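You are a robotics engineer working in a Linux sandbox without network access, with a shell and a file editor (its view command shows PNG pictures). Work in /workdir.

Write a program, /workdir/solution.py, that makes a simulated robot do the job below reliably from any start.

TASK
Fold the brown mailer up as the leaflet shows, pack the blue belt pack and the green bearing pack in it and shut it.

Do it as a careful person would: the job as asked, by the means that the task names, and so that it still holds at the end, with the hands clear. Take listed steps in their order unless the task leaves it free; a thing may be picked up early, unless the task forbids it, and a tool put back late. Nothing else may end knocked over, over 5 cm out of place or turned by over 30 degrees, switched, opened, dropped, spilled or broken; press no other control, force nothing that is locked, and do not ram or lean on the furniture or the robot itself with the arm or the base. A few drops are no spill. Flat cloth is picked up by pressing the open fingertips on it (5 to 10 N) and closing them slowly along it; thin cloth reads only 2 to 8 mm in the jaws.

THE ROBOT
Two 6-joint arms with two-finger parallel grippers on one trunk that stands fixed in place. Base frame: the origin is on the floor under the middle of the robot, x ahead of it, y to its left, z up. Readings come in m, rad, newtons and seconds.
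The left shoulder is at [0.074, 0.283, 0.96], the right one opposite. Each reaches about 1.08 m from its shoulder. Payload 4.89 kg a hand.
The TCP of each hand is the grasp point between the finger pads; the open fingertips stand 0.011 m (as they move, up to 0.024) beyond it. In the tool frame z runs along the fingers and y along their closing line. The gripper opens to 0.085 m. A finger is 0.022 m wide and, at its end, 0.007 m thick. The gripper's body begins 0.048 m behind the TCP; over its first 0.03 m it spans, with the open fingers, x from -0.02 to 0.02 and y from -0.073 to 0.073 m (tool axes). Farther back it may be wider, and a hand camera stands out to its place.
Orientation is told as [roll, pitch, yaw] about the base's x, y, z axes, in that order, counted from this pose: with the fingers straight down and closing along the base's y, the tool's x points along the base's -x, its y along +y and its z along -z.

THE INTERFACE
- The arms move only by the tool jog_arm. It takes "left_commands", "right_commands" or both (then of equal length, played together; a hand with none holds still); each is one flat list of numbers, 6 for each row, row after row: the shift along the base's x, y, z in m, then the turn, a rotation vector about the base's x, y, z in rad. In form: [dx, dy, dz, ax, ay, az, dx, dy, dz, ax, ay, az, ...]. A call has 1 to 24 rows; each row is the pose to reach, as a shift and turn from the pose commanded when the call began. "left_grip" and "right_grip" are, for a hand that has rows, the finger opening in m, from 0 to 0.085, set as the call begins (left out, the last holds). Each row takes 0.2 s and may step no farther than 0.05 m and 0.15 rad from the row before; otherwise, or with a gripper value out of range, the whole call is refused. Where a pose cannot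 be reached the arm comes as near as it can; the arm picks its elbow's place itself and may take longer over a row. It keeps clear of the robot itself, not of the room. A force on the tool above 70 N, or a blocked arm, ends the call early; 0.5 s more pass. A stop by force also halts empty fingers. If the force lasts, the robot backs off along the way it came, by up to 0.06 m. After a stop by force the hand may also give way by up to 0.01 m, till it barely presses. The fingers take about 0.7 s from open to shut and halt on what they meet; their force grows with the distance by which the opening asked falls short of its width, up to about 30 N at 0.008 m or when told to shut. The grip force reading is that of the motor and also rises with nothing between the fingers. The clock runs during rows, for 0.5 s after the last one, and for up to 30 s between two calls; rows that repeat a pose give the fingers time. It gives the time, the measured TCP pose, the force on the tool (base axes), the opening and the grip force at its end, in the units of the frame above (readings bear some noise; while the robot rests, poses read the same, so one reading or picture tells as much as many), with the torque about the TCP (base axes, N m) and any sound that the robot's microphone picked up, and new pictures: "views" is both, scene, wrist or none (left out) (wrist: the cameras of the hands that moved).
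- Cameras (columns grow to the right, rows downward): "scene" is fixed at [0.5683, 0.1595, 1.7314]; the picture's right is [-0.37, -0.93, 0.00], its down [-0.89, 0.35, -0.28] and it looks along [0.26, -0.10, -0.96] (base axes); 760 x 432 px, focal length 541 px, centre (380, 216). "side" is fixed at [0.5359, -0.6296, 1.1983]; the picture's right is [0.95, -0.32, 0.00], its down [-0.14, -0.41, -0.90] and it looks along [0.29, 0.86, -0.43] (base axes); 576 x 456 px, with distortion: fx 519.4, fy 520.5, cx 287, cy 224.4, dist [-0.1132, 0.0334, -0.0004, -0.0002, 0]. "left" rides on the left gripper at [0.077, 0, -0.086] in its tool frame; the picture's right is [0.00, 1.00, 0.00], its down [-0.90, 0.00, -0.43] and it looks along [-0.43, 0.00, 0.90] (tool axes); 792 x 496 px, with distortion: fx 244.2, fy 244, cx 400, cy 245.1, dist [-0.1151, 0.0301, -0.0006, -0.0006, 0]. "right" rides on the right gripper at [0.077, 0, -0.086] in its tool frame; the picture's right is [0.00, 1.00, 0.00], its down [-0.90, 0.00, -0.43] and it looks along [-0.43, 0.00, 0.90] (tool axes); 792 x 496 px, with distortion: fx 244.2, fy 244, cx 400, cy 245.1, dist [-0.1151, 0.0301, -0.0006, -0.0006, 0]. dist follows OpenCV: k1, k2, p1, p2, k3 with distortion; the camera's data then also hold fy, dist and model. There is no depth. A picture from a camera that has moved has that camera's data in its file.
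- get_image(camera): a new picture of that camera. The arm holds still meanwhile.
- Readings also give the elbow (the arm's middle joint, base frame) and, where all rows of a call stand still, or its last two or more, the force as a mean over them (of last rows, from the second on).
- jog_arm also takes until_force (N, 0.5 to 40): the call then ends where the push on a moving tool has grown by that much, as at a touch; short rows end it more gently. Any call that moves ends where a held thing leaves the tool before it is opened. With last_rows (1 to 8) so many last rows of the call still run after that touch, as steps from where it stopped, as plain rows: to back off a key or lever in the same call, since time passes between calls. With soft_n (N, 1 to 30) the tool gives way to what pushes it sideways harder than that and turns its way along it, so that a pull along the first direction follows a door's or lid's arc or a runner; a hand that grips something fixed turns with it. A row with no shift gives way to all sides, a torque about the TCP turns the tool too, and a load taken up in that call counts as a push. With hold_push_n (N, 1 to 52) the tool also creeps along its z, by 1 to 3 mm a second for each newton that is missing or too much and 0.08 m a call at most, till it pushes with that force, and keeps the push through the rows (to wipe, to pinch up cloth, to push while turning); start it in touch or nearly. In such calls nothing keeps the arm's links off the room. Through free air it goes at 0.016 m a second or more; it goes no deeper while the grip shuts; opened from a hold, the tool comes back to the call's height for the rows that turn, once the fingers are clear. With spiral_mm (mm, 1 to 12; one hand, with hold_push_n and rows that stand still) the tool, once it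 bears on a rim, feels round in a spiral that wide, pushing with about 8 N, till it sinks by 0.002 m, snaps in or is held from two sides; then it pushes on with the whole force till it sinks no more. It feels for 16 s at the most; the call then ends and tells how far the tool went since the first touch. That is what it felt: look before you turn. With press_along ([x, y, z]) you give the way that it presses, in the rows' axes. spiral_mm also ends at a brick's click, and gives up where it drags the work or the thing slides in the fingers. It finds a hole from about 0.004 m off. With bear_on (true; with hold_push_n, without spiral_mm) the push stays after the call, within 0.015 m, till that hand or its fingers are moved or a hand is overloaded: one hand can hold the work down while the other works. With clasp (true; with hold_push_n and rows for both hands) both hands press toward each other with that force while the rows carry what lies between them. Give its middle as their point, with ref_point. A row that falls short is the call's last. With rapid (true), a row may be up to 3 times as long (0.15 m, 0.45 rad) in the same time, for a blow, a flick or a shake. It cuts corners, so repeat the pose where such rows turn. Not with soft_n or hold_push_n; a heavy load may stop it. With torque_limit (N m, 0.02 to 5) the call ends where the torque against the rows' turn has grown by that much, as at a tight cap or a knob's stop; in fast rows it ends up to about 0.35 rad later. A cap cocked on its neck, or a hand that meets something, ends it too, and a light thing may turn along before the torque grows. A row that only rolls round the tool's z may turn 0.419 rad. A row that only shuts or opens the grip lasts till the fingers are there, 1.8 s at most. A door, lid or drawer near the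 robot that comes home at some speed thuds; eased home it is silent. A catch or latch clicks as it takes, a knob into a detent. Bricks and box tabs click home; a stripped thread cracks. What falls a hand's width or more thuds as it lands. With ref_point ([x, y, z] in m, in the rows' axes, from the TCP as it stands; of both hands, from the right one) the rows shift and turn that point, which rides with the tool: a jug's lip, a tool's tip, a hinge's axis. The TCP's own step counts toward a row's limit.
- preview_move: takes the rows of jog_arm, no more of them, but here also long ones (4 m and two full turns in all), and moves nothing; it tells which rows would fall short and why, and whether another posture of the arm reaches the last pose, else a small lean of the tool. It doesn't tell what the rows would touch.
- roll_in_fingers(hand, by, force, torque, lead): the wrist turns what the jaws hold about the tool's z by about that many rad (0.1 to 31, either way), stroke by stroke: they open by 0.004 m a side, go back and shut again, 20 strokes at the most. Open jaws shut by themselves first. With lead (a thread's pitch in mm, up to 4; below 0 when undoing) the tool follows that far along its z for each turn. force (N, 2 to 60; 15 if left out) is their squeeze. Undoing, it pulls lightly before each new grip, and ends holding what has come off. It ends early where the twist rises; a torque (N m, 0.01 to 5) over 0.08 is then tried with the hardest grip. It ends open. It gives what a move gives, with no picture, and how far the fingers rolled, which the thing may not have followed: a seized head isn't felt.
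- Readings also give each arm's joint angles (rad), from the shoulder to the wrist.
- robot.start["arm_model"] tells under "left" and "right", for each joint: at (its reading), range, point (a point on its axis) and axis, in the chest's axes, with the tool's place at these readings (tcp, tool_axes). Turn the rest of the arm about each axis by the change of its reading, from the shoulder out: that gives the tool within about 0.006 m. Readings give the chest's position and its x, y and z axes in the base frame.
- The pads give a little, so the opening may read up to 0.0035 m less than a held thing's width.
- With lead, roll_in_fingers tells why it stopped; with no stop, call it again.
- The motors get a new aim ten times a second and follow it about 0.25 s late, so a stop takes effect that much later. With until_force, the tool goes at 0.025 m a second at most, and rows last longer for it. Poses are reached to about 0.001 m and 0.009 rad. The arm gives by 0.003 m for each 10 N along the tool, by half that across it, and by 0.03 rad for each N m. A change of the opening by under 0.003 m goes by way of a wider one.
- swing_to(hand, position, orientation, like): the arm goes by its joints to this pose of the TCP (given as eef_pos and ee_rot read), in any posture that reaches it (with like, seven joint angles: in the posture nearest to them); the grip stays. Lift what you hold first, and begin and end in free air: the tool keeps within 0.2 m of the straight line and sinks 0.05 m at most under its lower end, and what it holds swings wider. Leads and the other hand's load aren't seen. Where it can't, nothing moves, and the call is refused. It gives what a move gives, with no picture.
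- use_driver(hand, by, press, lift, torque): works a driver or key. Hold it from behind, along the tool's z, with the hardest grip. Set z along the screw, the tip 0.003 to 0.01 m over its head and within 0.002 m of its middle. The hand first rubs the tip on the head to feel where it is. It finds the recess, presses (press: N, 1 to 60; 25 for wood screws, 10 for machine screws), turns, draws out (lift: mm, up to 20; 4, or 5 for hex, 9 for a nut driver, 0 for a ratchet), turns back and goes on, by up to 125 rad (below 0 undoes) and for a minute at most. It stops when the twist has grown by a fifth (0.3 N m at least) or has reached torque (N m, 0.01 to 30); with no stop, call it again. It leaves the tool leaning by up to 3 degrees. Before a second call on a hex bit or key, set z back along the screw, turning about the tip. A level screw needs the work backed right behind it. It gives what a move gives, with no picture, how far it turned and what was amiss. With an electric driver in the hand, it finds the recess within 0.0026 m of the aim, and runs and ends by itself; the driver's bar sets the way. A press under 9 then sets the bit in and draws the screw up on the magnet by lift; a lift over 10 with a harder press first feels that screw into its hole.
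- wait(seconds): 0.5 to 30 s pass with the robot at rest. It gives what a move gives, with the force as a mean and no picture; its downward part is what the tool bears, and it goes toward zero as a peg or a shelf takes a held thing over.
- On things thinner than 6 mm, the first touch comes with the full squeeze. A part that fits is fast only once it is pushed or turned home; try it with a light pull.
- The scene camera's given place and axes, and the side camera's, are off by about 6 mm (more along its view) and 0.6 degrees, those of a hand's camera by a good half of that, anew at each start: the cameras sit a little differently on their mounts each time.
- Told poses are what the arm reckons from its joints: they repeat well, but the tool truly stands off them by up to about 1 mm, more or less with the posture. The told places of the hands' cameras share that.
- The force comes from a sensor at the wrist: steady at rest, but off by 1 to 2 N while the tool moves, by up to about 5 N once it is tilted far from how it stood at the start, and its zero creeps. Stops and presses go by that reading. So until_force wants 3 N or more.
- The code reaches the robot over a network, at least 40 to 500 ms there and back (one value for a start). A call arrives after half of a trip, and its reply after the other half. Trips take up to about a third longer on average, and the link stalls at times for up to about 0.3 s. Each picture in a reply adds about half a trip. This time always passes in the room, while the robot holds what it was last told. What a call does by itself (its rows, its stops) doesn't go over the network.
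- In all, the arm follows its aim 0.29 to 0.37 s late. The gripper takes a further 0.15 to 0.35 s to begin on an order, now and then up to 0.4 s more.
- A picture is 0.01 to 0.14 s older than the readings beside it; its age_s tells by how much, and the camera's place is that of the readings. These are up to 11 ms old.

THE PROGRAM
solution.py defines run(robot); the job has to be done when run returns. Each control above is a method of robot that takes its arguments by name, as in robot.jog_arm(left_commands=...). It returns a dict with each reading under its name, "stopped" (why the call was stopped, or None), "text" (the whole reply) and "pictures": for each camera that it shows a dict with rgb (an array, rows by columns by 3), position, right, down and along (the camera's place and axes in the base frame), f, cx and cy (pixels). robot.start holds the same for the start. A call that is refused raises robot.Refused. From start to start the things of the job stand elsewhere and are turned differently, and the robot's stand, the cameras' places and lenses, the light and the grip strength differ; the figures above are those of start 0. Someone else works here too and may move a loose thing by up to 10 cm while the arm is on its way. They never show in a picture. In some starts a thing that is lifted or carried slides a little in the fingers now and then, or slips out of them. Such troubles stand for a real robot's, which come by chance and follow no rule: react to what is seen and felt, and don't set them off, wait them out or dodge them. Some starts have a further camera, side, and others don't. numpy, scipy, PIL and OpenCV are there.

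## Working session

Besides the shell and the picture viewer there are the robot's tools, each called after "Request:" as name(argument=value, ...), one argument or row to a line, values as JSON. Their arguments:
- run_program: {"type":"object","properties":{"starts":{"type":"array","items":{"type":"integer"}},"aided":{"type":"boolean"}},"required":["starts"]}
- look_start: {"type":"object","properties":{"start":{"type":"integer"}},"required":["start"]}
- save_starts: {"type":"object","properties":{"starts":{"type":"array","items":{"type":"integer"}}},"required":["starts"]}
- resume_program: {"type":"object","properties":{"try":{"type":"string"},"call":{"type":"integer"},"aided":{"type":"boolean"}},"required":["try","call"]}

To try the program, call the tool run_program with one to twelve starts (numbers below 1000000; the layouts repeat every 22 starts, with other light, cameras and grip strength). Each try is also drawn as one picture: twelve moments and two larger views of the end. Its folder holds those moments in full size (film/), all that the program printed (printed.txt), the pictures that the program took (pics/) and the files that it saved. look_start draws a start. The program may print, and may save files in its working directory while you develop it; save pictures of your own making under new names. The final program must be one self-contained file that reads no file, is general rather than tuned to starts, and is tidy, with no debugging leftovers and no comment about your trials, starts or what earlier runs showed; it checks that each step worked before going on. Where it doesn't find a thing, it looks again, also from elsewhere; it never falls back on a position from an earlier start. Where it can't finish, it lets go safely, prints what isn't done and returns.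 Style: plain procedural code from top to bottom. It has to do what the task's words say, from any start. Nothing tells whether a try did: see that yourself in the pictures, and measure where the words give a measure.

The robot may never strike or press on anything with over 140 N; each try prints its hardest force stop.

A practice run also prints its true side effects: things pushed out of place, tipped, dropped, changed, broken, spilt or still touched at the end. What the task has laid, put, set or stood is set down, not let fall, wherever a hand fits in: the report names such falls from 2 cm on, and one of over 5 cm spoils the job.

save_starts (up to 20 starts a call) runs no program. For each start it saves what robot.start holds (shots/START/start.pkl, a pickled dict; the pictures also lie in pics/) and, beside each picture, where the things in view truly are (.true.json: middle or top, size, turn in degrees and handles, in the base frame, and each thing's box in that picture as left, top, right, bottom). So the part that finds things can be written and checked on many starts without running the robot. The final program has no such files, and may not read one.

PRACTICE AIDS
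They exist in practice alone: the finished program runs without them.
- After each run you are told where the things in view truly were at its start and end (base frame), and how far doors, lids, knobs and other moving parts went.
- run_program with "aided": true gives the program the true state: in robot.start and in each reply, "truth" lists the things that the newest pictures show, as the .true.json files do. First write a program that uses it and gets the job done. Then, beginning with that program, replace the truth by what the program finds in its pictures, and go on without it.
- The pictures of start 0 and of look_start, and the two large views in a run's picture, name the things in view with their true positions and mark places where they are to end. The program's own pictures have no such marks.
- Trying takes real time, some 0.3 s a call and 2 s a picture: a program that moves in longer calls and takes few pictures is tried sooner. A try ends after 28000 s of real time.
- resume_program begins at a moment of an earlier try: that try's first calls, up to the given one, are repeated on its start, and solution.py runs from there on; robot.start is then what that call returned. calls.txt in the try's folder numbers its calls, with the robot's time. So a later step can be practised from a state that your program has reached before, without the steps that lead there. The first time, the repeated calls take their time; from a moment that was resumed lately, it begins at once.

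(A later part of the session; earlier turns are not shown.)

```bash
cd /workdir && ls && wc -l n/*.py
```

```text
__pycache__
lg
mk
n
pics
runs
shots
solution.py
start0
w
   66 n/a_base.py
  350 n/b_see.py
  231 n/c_move.py
  679 n/d_steps.py
   42 n/t.py
   88 n/z_dev.py
 1456 total
```

```bash
cd /workdir && cat n/a_base.py n/b_see.py
```

```text
"""Fold a roll-end mailer, pack two packs in it and shut it.

Lengths are in mm and angles in degrees. Most places are given in the mailer's
frame: origin on the table under the middle of its base, x to the right as seen
from its front, y toward the lid, z up.
"""
import cv2
import numpy as np
from scipy.spatial.transform import Rotation

HANDS = ('left', 'right')
SIDE = {'left': -1, 'right': 1}
OTHER = {'left': 'right', 'right': 'left'}
TABLE = 740.0    # a first guess at the table's height, which is then measured
INSET = 32.0     # the middle of the base lies this far behind the table's edge while it is folded
DOWN = np.diag([-1.0, 1.0, -1.0])

S = {}


class GiveUp(Exception):
    """A step did not work and cannot be made good."""


# ---------------------------------------------------------------- geometry

def vec(*a):
    return np.array(a, float)


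def unit(v):
    v = np.asarray(v, float)
    return v / np.linalg.norm(v)


def sin(a):
    return np.sin(np.radians(a))


def cos(a):
    return np.cos(np.radians(a))


def turn(rotvec):
    return cv2.Rodrigues(np.radians(np.asarray(rotvec, float)))[0]


def rx(a):
    return turn([a, 0, 0])


def ry(a):
    return turn([0, a, 0])


def rz(a):
    return turn([0, 0, a])


def rotvec_of(R):
    return Rotation.from_matrix(R).as_rotvec(degrees=True)


def wrap(a, period=360):
    return (a + period / 2) % period - period / 2


# ---------------------------------------------------------------- the mailer's shape

def rectangle(x0, x1, y0, y1):
    return [(x0, y0), (x1, y0), (x1, y1), (x0, y1)]


def make_panels():
    """Name -> (parent, a point of its crease, way it runs from there, outline on the flat blank)."""
    notch = [(10 * cos(a), -114.5 + 10 * sin(a)) for a in range(180, -1, -30)]
    ear = [(0, 2.5), (47, 2.5), (51, 6), (51, 41), (27, 54), (0, 56)]
    wing = [(0, 2.5), (23, 12), (38, 30), (48, 50), (48, 83), (0, 102)]
    flap = [(77, 224), (77, 255), (74, 265.5), (66.5, 273), (56.5, 275.5)]
    panels = {
        'base': (None, None, None, rectangle(-93.3, 93.3, -56.5, 56.5)),
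        'front': ('base', (0, -56.5), (0, -1), [(90, -114.5), (90, -56.5), (-90, -56.5), (-90, -114.5)] + notch),
        'back': ('base', (0, 56.5), (0, 1), rectangle(-90, 90, 56.5, 114.5)),
        'lid': ('back', (0, 114.5), (0, 1), rectangle(-82, 82, 114.5, 224)),
        'flap': ('lid', (0, 224), (0, 1), flap + [(-x, y) for x, y in flap[::-1]]),
    }
    for h, s in SIDE.items():
        for wall, e in (('front', -1), ('back', 1)):
            outline = [(s * (90 + r), e * (56.5 + d)) for r, d in ear]
            panels[f'{h} {wall} ear'] = (wall, (s * 90, 0), (s, 0), outline)
        panels[h + ' outer'] = ('base', (s * 93.3, 0), (s, 0), rectangle(s * 93.3, s * 151.3, -57, 57))
        panels[h + ' top'] = (h + ' outer', (s * 151.3, 0), (s, 0), rectangle(s * 151.3, s * 158.1, -55, 55))
        panels[h + ' inner'] = (h + ' top', (s * 158.1, 0), (s, 0), rectangle(s * 158.1, s * 213.3, -52.5, 52.5))
        panels[h + ' wing'] = ('lid', (s * 82, 0), (s, 0), [(s * (82 + d), 114.5 + t) for d, t in wing])
    return panels


def make_rim(panels):
    """Points along the outlines: panel number, place, direction along the edge, direction out of the panel."""
    rows = []
    for i, (_, _, _, outline) in enumerate(panels.values()):
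        a = np.array(outline, float)
        b = np.roll(a, -1, 0)
        sense = np.sign((a[:, 0] * b[:, 1] - a[:, 1] * b[:, 0]).sum())
        for p, q in zip(a, b):
            n = int(np.linalg.norm(q - p) / 4)
            t = unit(q - p)
            for k in range(n):
                rows.append([i, *(p + (q - p) * (k + 0.5) / n), 1.5, *t, 0, sense * t[1], -sense * t[0], 0])
    rows = np.array(rows)
    return rows[:, 0].astype(int), rows[:, 1:4], rows[:, 4:7], rows[:, 7:10]


PANELS = make_panels()
RIM = make_rim(PANELS)
CARD = (0.18, 0.29)


def flat_mailer(x, y, yaw):
    return {**dict.fromkeys(PANELS, 0.0), 'x': x, 'y': y, 'yaw': yaw, 'z': TABLE, 'roll': 0.0, 'pitch': 0.0}


def place_panels(q):
    """Turn and shift of each panel from the flat blank into the base frame."""
    placed = {}
    for name, (parent, point, way, _) in PANELS.items():
        if parent is None:
            placed[name] = rz(q['yaw']) @ ry(q['roll']) @ rx(q['pitch']), vec(q['x'], q['y'], q['z'])
        else:
            R, t = placed[parent]
            fold = turn(q[name] * vec(way[1], -way[0], 0))
            c = vec(*point, 1.5)
            placed[name] = R @ fold, t + R @ (c - fold @ c)
    return np.array([p[0] for p in placed.values()]), np.array([p[1] for p in placed.values()])


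# ---------------------------------------------------------------- pictures

def make_shot(name, picture):
    """A picture with its camera and the colour measures that the searches use."""
    rgb = cv2.GaussianBlur(picture['rgb'].astype(np.float32), (0, 0), 0.7)
    light = np.percentile(rgb[::4, ::4].max(2), 95)
    logs = np.log(rgb + 0.04 * light)
    dist = picture.get('dist')
    return {
        'name': name, 'rgb': rgb, 'bright': rgb.max(2) / light,
        'red': logs[..., 0] - logs[..., 1], 'yellow': logs[..., 1] - logs[..., 2],
        'position': 1000 * vec(*picture['position']),
        'axes': np.array([picture['right'], picture['down'], picture['along']], float).T,
        'focal': vec(picture['f'], picture.get('fy') or picture['f']),
        'centre': vec(picture['cx'], picture['cy']),
        'dist': np.zeros(5) if dist is None else vec(*dist),
    }


def mount(shot, q):
    """The camera's place and axes, corrected for the way it sits on its mount."""
    e = vec(*(q.get((shot['name'], i), 0.0) for i in range(6)))
    return shot['position'] + shot['axes'] @ e[:3], shot['axes'] @ turn(e[3:])


def project(shot, q, points):
    """Pixels of points in the base frame, and whether each lies well before the lens."""
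    position, axes = mount(shot, q)
    c = (points - position) @ axes
    depth = np.maximum(c[..., 2], 0.3 * np.linalg.norm(c[..., :2], axis=-1) + 1)
    x, y = c[..., 0] / depth, c[..., 1] / depth
    k1, k2, p1, p2, k3 = shot['dist']
    r2 = x * x + y * y
    g = 1 + r2 * (k1 + r2 * (k2 + r2 * k3))
    u = x * g + 2 * p1 * x * y + p2 * (r2 + 2 * x * x)
    v = y * g + p1 * (r2 + 2 * y * y) + 2 * p2 * x * y
    return np.stack([u, v], -1) * shot['focal'] + shot['centre'], depth == c[..., 2]


def sample(image, pixels, outside=np.nan):
    grid = pixels.astype(np.float32)
    flat = grid.ndim == 2
    out = cv2.remap(image, grid[None] if flat else grid, None, cv2.INTER_LINEAR, borderValue=(outside,) * 3)
    return out[0] if flat else out


def table_grid(x0, x1, y0, y1, step, z):
    x, y = np.meshgrid(np.arange(x0, x1, step), np.arange(y0, y1, step))
    return np.stack([x, y, np.full_like(x, z)], -1)


def from_above(shot, q, grid, key):
    pixels, ahead = project(shot, q, grid)
    pixels[~ahead] = -9
    return sample(shot[key], pixels)


def silhouette(shot, q):
    """Mask of the mailer in a picture, at twice the picture's size."""
    rows, cols = shot['red'].shape
    mask = np.zeros((2 * rows, 2 * cols), np.uint8)
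    R, t = place_panels(q)
    for i, (_, _, _, outline) in enumerate(PANELS.values()):
        a = np.array(outline, float)
        ring = (a[:, None] + (np.roll(a, -1, 0) - a)[:, None] * np.arange(8)[:, None] / 8).reshape(-1, 2)
        for z in (0, 1.5, 3):
            pixels = project(shot, q, np.c_[ring, np.full(len(ring), z)] @ R[i].T + t[i])[0]
            cv2.fillPoly(mask, [np.round(16 * (2 * pixels + 0.5)).astype(np.int32)], 255, shift=4)
    return mask


def learn_card(shot, q):
    """Note the card's colour in this camera, from where the mailer is known to lie."""
    inside = cv2.erode(silhouette(shot, q)[::2, ::2], np.ones((7, 7))) > 0
    inside &= shot['bright'] > 0.35
    if inside.sum() < 500:
        return False
    S['card', shot['name']] = np.median(shot['red'][inside]), np.median(shot['yellow'][inside])
    return True


def cardness(shot):
    """About 1 on card, 0 on the room behind it, not a number where it is too dark to tell."""
    if 'card' not in shot:
        red0, yellow0 = S['card', shot['name']]
        red, yellow = shot['red'] - red0, shot['yellow'] - yellow0
        off_hue = np.maximum(np.abs(0.85 * red - 0.53 * yellow) - 0.09, 0)
        card = np.clip(1 + (red + yellow) / 0.42, 0, 1) - off_hue / 0.12
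        card[(shot['bright'] < 0.27) & (card < 0.5)] = np.nan
        shot['card'] = np.clip(card, 0, 1).astype(np.float32)
    return shot['card']


def match_outline(shot, q, reach):
    """Pair points of the mailer's expected outline with the nearest edge of card in the picture."""
    panel, flat, along, out = RIM
    R, t = place_panels(q)
    R, t = R[panel], t[panel]
    points = np.einsum('nij,nj->ni', R, flat) + t
    pixels, ahead = project(shot, q, points)
    step = lambda d: project(shot, q, points + np.einsum('nij,nj->ni', R, d))[0] - pixels
    tangent = step(along)
    length = np.linalg.norm(tangent, axis=1) + 1e-9
    normal = tangent[:, ::-1] * [1, -1] / length[:, None]
    normal *= np.where((normal * step(out)).sum(1) < 0, -1, 1)[:, None]
    face = step(np.tile(vec(0, 0, 1.5), (len(flat), 1)))
    sign = np.where((normal * face).sum(1) < 0, -1, 1)[:, None]
    flat, pixels = flat + sign * vec(0, 0, 1.5), pixels + sign * face
    mask = silhouette(shot, q)
    free = lambda d: sample(mask, 2 * (pixels + d * normal) + 0.5, 255) < 64
    keep = ahead & free(1.5) & free(3.5) & (length > 0.2)
    panel, flat, pixels, normal, length = panel[keep], flat[keep], pixels[keep], normal[keep], length[keep]
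    if not keep.any():
        return None
    offsets = np.arange(-reach - 4, reach + 5.0)
    profile = sample(cardness(shot), pixels[:, None] + offsets[:, None] * normal[:, None])
    n = len(offsets) - 7
    window = np.stack([profile[:, i:i + n] for i in range(8)])
    inner, outer = window[:2].mean(0), window[6:].mean(0)
    edge = (window[3] >= 0.5) & (window[4] < 0.5) & (inner > 0.6) & (outer < 0.4) & (inner - outer > 0.45)
    place = offsets[:n] + 1.5 + np.clip((window[2:6] - outer) / np.maximum(inner - outer, 0.1), 0, 1).sum(0)
    edge &= np.isfinite(place)
    best = np.where(edge, np.abs(place), np.inf).argmin(1)
    rows = np.arange(len(best))
    found = edge[rows, best]
    visible = np.isfinite(profile[:, reach:reach + 9]).all(1)
    goal = (pixels * normal).sum(1) + place[rows, best]
    return {'panel': panel[found], 'flat': flat[found], 'normal': normal[found], 'goal': goal[found],
            'weight': np.minimum(length[found], 1), 'visible': visible.sum()}


def misfit(matches, q):
    R, t = place_panels(q)
    out = []
    for shot, m in matches:
        points = np.einsum('nij,nj->ni', R[m['panel']], m['flat']) + t[m['panel']]
        out.append((project(shot, q, points)[0] * m['normal']).sum(1) - m['goal'])
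    return np.concatenate(out)


def fit_mailer(shots, guess, slack, reaches=(30, 22, 16, 10, 6, 4, 3)):
    """Fit the values named in slack to the outlines in the shots.

    Gives the new values, the share of the outline that agrees, and the doubt left in each value.
    """
    q = dict(guess)
    names = list(slack)
    firmness = 1 / vec(*slack.values()) ** 2
    for reach in reaches:
        matches = [(shot, match_outline(shot, q, reach)) for shot in shots]
        matches = [(shot, m) for shot, m in matches if m and len(m['goal'])]
        if not matches:
            return dict(guess), 0.0, dict(slack)
        error = misfit(matches, q)
        slope = np.stack([(misfit(matches, {**q, k: q.get(k, 0.0) + 0.05}) - error) / 0.05 for k in names], 1)
        drift = vec(*(q.get(k, 0.0) - guess.get(k, 0.0) for k in names))
        weights = np.concatenate([m['weight'] for _, m in matches]) / 4
        change = np.zeros(len(names))
        for scale in (reach / 2, reach / 3, reach / 4, reach / 4):
            w = weights / (1 + ((error + slope @ change) / scale) ** 2) ** 2 / max(1, scale)
            normal = slope.T @ (slope * w[:, None]) + np.diag(firmness)
            change = -np.linalg.solve(normal, slope.T @ (w * error) + firmness * drift)
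        for k, d in zip(names, change):
            q[k] = q.get(k, 0.0) + d
    agree = (np.abs(error + slope @ change) < 2).sum() / max(sum(m['visible'] for _, m in matches), 30)
    return q, agree, dict(zip(names, np.sqrt(np.diag(np.linalg.inv(normal)))))


def spot_blank(shot):
    """Rough place of the flat blank: the best match of its shape with what is brown."""
    step, half = 5.0, 64
    grid = table_grid(-100, 1400, -900, 1000, step, TABLE + 3)
    red, yellow = (np.nan_to_num(from_above(shot, {}, grid, k)) for k in ('red', 'yellow'))
    brown = np.clip(np.minimum(1.6 * red, yellow), -0.2, 0.5).astype(np.float32)
    best = (-1, None)
    for yaw in range(-180, 180, 5):
        shape = np.zeros((2 * half + 1,) * 2, np.uint8)
        for _, _, _, outline in PANELS.values():
            corners = np.array(outline, float) @ rz(yaw)[:2, :2].T / step + half
            cv2.fillPoly(shape, [np.round(corners).astype(np.int32)], 1)
        margin = cv2.dilate(shape, np.ones((13, 13))) - shape
        inside = shape - cv2.erode(shape, np.ones((13, 13)))
        pattern = (inside / inside.sum() - margin / margin.sum()).astype(np.float32)
        _, score, _, (i, j) = cv2.minMaxLoc(cv2.matchTemplate(brown, pattern, cv2.TM_CCORR))
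        if score > best[0]:
            best = (score, flat_mailer(*grid[j + half, i + half, :2], yaw))
    return best[1] if best[0] > 0.12 else None


def find_edge(shots, q):
    """The table's edge before the flat blank: the yaw that faces it squarely, and a point on it."""
    grid = table_grid(-420, 420, -340, 160, 2.0, 0.0) @ rz(q['yaw']).T + vec(q['x'], q['y'], q['z'])
    points = []
    for shot in shots:
        pixels, ahead = project(shot, q, grid)
        pixels[~ahead] = -9
        blank = sample(cv2.dilate(silhouette(shot, q), np.ones((13, 13))), 2 * pixels, 0) > 0
        tint = cv2.blur(shot['red'] + shot['yellow'], (3, 3))
        tint, bright = sample(tint, pixels), sample(shot['bright'], pixels)
        beside = (cv2.dilate(blank.astype(np.uint8), np.ones((31, 31))) > 0) & ~blank & (bright > 0.3)
        if beside.sum() < 200:
            continue
        grey = np.percentile(tint[beside], 35)
        table = (tint < grey + 0.14) & (bright > 0.3) & ~blank
        beyond = (tint >= grey + 0.14) & (bright > 0.12) & ~blank
        rim = table[4:-4] & table[6:-2] & table[8:] & ~table[3:-5] & beyond[2:-6] & beyond[:-8]
        points.append((grid[4:-4] + grid[3:-5])[rim][:, :2] / 2)
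    points = np.concatenate(points or [np.zeros((0, 2))])
    if len(points) < 60:
        return None
    best = (0, None, None)
    for yaw in q['yaw'] + np.arange(-50, 50, 0.5):
        depth = points @ vec(-sin(yaw), cos(yaw))
        votes = np.convolve(np.bincount(((depth - depth.min()) / 2).astype(int)), [1, 1, 1], 'same')
        if votes.max() > best[0]:
            best = (votes.max(), yaw, np.abs(depth - depth.min() - 2 * votes.argmax() - 1) < 4)
    votes, yaw, on_line = best
    middle = points[on_line].mean(0)
    _, spread, axes = np.linalg.svd(points[on_line] - middle, full_matrices=False)
    if votes < 60 or spread[0] / np.sqrt(votes) < 50:
        return None
    return yaw + wrap(np.degrees(np.arctan2(axes[0, 1], axes[0, 0])) - yaw, 180), middle


PACKS = {'blue': (110, 45), 'green': (75, 40)}
PACK_HEIGHT = 16


def pack_pattern(name, yaw, step):
    """Weights that pick out a pack's coloured band and its white half against their surroundings."""
    length, width = PACKS[name]
    n = int(np.hypot(length + 70, width + 70) / 2 / step) + 1
    x, y = np.meshgrid(*[np.arange(-n, n + 1) * step] * 2)
    u, v = x * cos(yaw) + y * sin(yaw), y * cos(yaw) - x * sin(yaw)
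    box = lambda a, v0, v1: np.clip(np.minimum(a - abs(u), np.minimum(v - v0, v1 - v)) / step + 0.5, 0, 1)
    grown = lambda d: box(length / 2 + d, -width / 2 - d, width / 2 + d)
    mean = lambda a: a / a.sum()
    band, white = box(length / 2, 1.5, width / 2), box(length / 2, -width / 2, 1.5)
    colour = mean(band) - mean(grown(9) - band) - 2 * mean(grown(35) - grown(18))
    light = mean(white) - mean(box(length / 2 + 9, -width / 2 - 9, 1.5) - white)
    return colour.astype(np.float32), light.astype(np.float32)


def match_pack(shot, q, name, grid, yaws):
    """Best match of a pack's top in a grid of points: score, place, yaw."""
    step = grid[0, 1, 0] - grid[0, 0, 0]
    red, yellow, bright = (from_above(shot, q, grid, k) for k in ('red', 'yellow', 'bright'))
    red0, yellow0 = S.get(('card', shot['name']), CARD)
    red, yellow = np.nan_to_num(red - red0 + CARD[0]), np.nan_to_num(yellow - yellow0 + CARD[1])
    tint = -(red + yellow) if name == 'blue' else 2 * np.minimum(-red, yellow)
    tint = np.clip(tint - 0.15, 0, 0.55).astype(np.float32)
    pale = (np.log(np.fmax(bright, 0.3)) - np.abs(red) - np.abs(yellow)).astype(np.float32)
    best = (0.0, None, None)
    for yaw in yaws:
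        colour, light = pack_pattern(name, yaw, step)
        a = cv2.filter2D(tint, -1, colour, borderType=cv2.BORDER_REPLICATE)
        b = cv2.filter2D(pale, -1, light, borderType=cv2.BORDER_REPLICATE)
        score = np.sqrt(np.maximum(a, 0) * np.clip(b, 0, 0.6))
        j, i = np.unravel_index(score.argmax(), score.shape)
        if score[j, i] > best[0]:
            best = (score[j, i], grid[j, i], yaw)
    return best


def find_pack(shots, q, name, middle, span):
    """Place and yaw of a pack that lies within span of a point, by the shots that agree best; or None."""
    around = lambda p, r, step: table_grid(p[0] - r, p[0] + r, p[1] - r, p[1] + r, step, q['z'] + PACK_HEIGHT + 1)
    found = []
    for shot in shots:
        score, place, yaw = match_pack(shot, q, name, around(middle, span, 4.0), range(0, 360, 12))
        if score > 0.08:
            found.append(match_pack(shot, q, name, around(place, 100, 2.0), yaw + np.arange(-9, 10, 3))
                         + (shot['name'] in HANDS,))
    found = [f for f in found if f[0] > 0.16]
    if not found:
        return None
    groups = [[g for g in found if np.linalg.norm(g[1] - f[1]) < 30] for f in found]
    group = max(groups, key=lambda g: sum(f[0] ** 2 for f in g))
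    return max(group, key=lambda f: (f[3], f[0]))[:3]
```

```bash
cd /workdir && cat n/c_move.py
```

```text
# ---------------------------------------------------------------- hands

def frame():
    """Axes and origin of the mailer's frame."""
    q = S['mailer']
    return rz(q['yaw']), vec(q['x'], q['y'], q['z'])


def to_base(point):
    M, origin = frame()
    return origin + M @ vec(*point)


def to_mailer(point):
    M, origin = frame()
    return M.T @ (point - origin)


def lean(tilt=0, toward=0, camera=-90):
    """A hand that leans toward one azimuth (0 right, -90 front), with its camera at another."""
    return turn(tilt * vec(-sin(toward), cos(toward), 0)) @ rz(camera - 180) @ DOWN


def outward(h):
    return 90 - 90 * SIDE[h]


def tip_depth(opening):
    """How far the fingertips stand beyond the TCP."""
    return np.sqrt(57.5 ** 2 - (opening / 2 - 5.5) ** 2) - 33


def tip(point, R, opening=0, offset=(0, 0, 0)):
    """The pose that puts the middle of the fingertips, or a point offset from it, at a point of the mailer."""
    R = frame()[0] @ R
    return to_base(point) - R @ (vec(0, 0, tip_depth(opening)) + offset), R


def measured(h):
    reply = S['reply']
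    return 1000 * vec(*reply[h + '_eef_pos']), Rotation.from_euler('xyz', reply[h + '_ee_rot']).as_matrix() @ DOWN


def opening_of(h):
    return 1000 * S['reply'][h + '_grip_width']


def tip_of(h):
    p, R = measured(h)
    return to_mailer(p + R[:, 2] * tip_depth(min(85, opening_of(h))))


def shifted(pose, by):
    return pose[0] + frame()[0] @ vec(*by), pose[1]


def here(h, by=(0, 0, 0)):
    return shifted(S['aim'][h], by)


def between(a, b, t):
    return a[0] + t * (b[0] - a[0]), turn(t * rotvec_of(b[1] @ a[1].T)) @ a[1]


def rows_along(paths, step, pause):
    """Cut the hands' paths into rows of equal number."""
    rows = {h: [S['aim'][h]] for h in paths}
    for i in range(max(map(len, paths.values()))):
        legs = {h: (rows[h][-1], path[min(i, len(path) - 1)]) for h, path in paths.items()}
        count = max(max(np.linalg.norm(b[0] - a[0]) / step, np.linalg.norm(rotvec_of(b[1] @ a[1].T)) / 8)
                    for a, b in legs.values())
        count = max(1, int(np.ceil(count - 1e-6)))
        for h, (a, b) in legs.items():
            rows[h] += [between(a, b, k / count) for k in range(1, count + 1)]
    return {h: r[1:] + r[-1:] * pause for h, r in rows.items()}


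def stopping_point(h, poses):
    """The aim at which a move along these poses was stopped, and the row in which that lies."""
    p = measured(h)[0]
    spots = []
    for a, b in zip(poses, poses[1:]):
        d = b[0] - a[0]
        spots.append(between(a, b, np.clip((p - a[0]) @ d / max(d @ d, 1e-9), 0, 1)))
    i = int(np.argmin([np.linalg.norm(spot[0] - p) for spot in spots]))
    return (spots[i] if np.linalg.norm(spots[i][0] - p) < 3 else measured(h)), i


def move(paths, grips=None, step=40, pause=1, carrying=False, **options):
    """Move the hands along their paths. False if a touch, or the loss of what is carried, ended it."""
    rows = rows_along({h: p if isinstance(p, list) else [p] for h, p in paths.items()}, step, pause)
    grips = {h + '_grip': float(w) / 1000 for h, w in (grips or {}).items() if w is not None}
    while any(rows.values()):
        commands = {}
        for h in rows:
            p0, R0 = S['aim'][h]
            commands[h + '_commands'] = [float(v) for p, R in rows[h][:24]
                                         for v in np.r_[(p - p0) / 1000, np.radians(rotvec_of(R @ R0.T))]]
        reply = S['reply'] = S['robot'].jog_arm(**commands, **grips, **options)
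        S['clicks'] += reply['text'].count('click')
        stopped, grips, done = reply['stopped'] or '', {}, 24
        for h in rows:
            if stopped:
                S['aim'][h], done = stopping_point(h, [S['aim'][h]] + rows[h][:24])
            else:
                S['aim'][h] = rows[h][:24][-1]
            if 'the measured one' in stopped and 'until_force' not in options or 'out of reach' in reply['text']:
                S['aim'][h] = measured(h)
        if 'passed its limit' in stopped:
            raise GiveUp('a hand ran into something')
        if 'out of reach' in reply['text']:
            raise GiveUp('a pose was out of reach')
        if 'left the tool' in stopped and not carrying:
            rows = rows_along({h: r[done:] for h, r in rows.items()}, step, 0)
        elif stopped:
            return False
        else:
            rows = {h: r[24:] for h, r in rows.items()}
    return True


def go(h, path, grip=None, **options):
    return move({h: path}, {h: grip}, **options)


def both(path_of, grip=None, **options):
    return move({h: path_of(h) for h in HANDS}, dict.fromkeys(HANDS, grip), **options)


def set_grip(h, grip):
    go(h, here(h), grip, pause=3)


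def press(h, force, grip=None, pause=5):
    """Press straight down with this force, and keep it up until the hand is next moved."""
    go(h, here(h), grip, pause=pause, hold_push_n=force, bear_on=True, press_along=[0, 0, -1])
    S['aim'][h] = measured(h)


def bear_down(h, force):
    """Lower the hand onto what is just under it and hold that down."""
    if go(h, here(h, (0, 0, -25)), until_force=4, pause=0):
        raise GiveUp('nothing was under the hand that should hold the mailer')
    press(h, force)


def ease_off(h, grip=None, by=(0, 0, 16)):
    """Take a pressing hand off its work, and note where it then truly is."""
    go(h, here(h, by), grip)
    S['aim'][h] = measured(h)


def home(h):
    return tip((SIDE[h] * 200, 0, 135), lean())


def reach_to_spare(h, pose):
    """By how much the arm could still stretch in this pose."""
    p, R = pose
    wrist = p - 242 * R[:, 2] - vec(60, -420 * SIDE[h], 960)
    out = np.sqrt(max(wrist[0] ** 2 + wrist[1] ** 2 - 134 ** 2, 1))
    bearing = np.degrees(np.arctan2(wrist[1], wrist[0]) + np.arctan2(134, out))
    ahead, aside = vec(cos(bearing), sin(bearing), 0), vec(-sin(bearing), cos(bearing), 0)
    link = unit(np.cross(R[:, 2], aside))
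    return 817 - np.linalg.norm(out * ahead + vec(0, 0, wrist[2]) - 100 * link * np.sign(link @ ahead))


def clearance(pose, opening):
    """Least distance between a hand in this pose and the edges of the mailer's panels."""
    p, R = pose
    turns, shifts = place_panels(S['mailer'])
    points = (np.einsum('nij,nj->ni', turns[RIM[0]], RIM[1]) + shifts[RIM[0]] - p) @ R
    points[:, 2] -= tip_depth(opening)
    half = opening / 2
    parts = [((0, 0, -18), (11, half + 10, 18)), ((0, 0, -48), (20, half / 2 + 36, 12)),
             ((0, 0, -80), (20, half / 7 + 62, 20)), ((0, 0, -200), (42, 48, 100)), ((72, 0, -112), (26, 24, 24))]
    return min(np.linalg.norm(np.maximum(np.abs(points - middle) - size, 0), axis=1).min() for middle, size in parts)


# ---------------------------------------------------------------- looking

def take(*cameras):
    return [make_shot(c, S['robot'].get_image(camera=c)['pictures'][c]) for c in cameras]


def usual_slack(q):
    slack = {'x': 6, 'y': 6, 'yaw': 3}
    for name in list(PANELS)[1:]:
        slack[name] = 1 if abs(q[name]) < 4 else 2 if name.endswith(('top', 'inner')) else 6
    return slack


def look(*hands, **expected):
    """Find the mailer again from these hands. True if the folds named have come to the angles expected."""
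    shots = S['shots'] = take(*(hands or HANDS))
    before = S['mailer']
    after = {**before, **{name.replace('_', ' '): angle for name, angle in expected.items()}}
    q, agree, _ = fit_mailer(shots, after, usual_slack(after))
    changed = True
    if expected and agree < 0.9:
        old, old_agree, _ = fit_mailer(shots, before, usual_slack(before))
        if old_agree > agree + 0.05 and max(abs(old[k] - after[k]) for k in PANELS) > 20:
            q, agree, changed = old, old_agree, False
    if agree < 0.6:
        q, agree = max([(q, agree), search_around(shots, after)], key=lambda f: f[1])
    if agree < 0.4:
        raise GiveUp('the mailer is not to be seen as it should be')
    S['mailer'], S['agree'] = q, agree
    return changed


def search_around(shots, guess):
    """Fit a mailer that may have been moved by a hand's width."""
    fits = []
    for dx in range(-90, 91, 45):
        for dy in range(-90, 91, 45):
            start = {**guess, 'x': guess['x'] + dx, 'y': guess['y'] + dy}
            fits.append(fit_mailer(shots, start, {'x': 40, 'y': 40, 'yaw': 15}, (45, 30, 18, 10, 6))[:2])
    q = max(fits, key=lambda f: f[1])[0]
    return fit_mailer(shots, q, usual_slack(q))[:2]


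def fold(change, cameras, what, **expected):
    """Make a fold and see that it is there; make it once more if it is not."""
    for _ in range(2):
        change()
        if look(*cameras, **expected):
            return
    raise GiveUp(what + ' would not fold')
```

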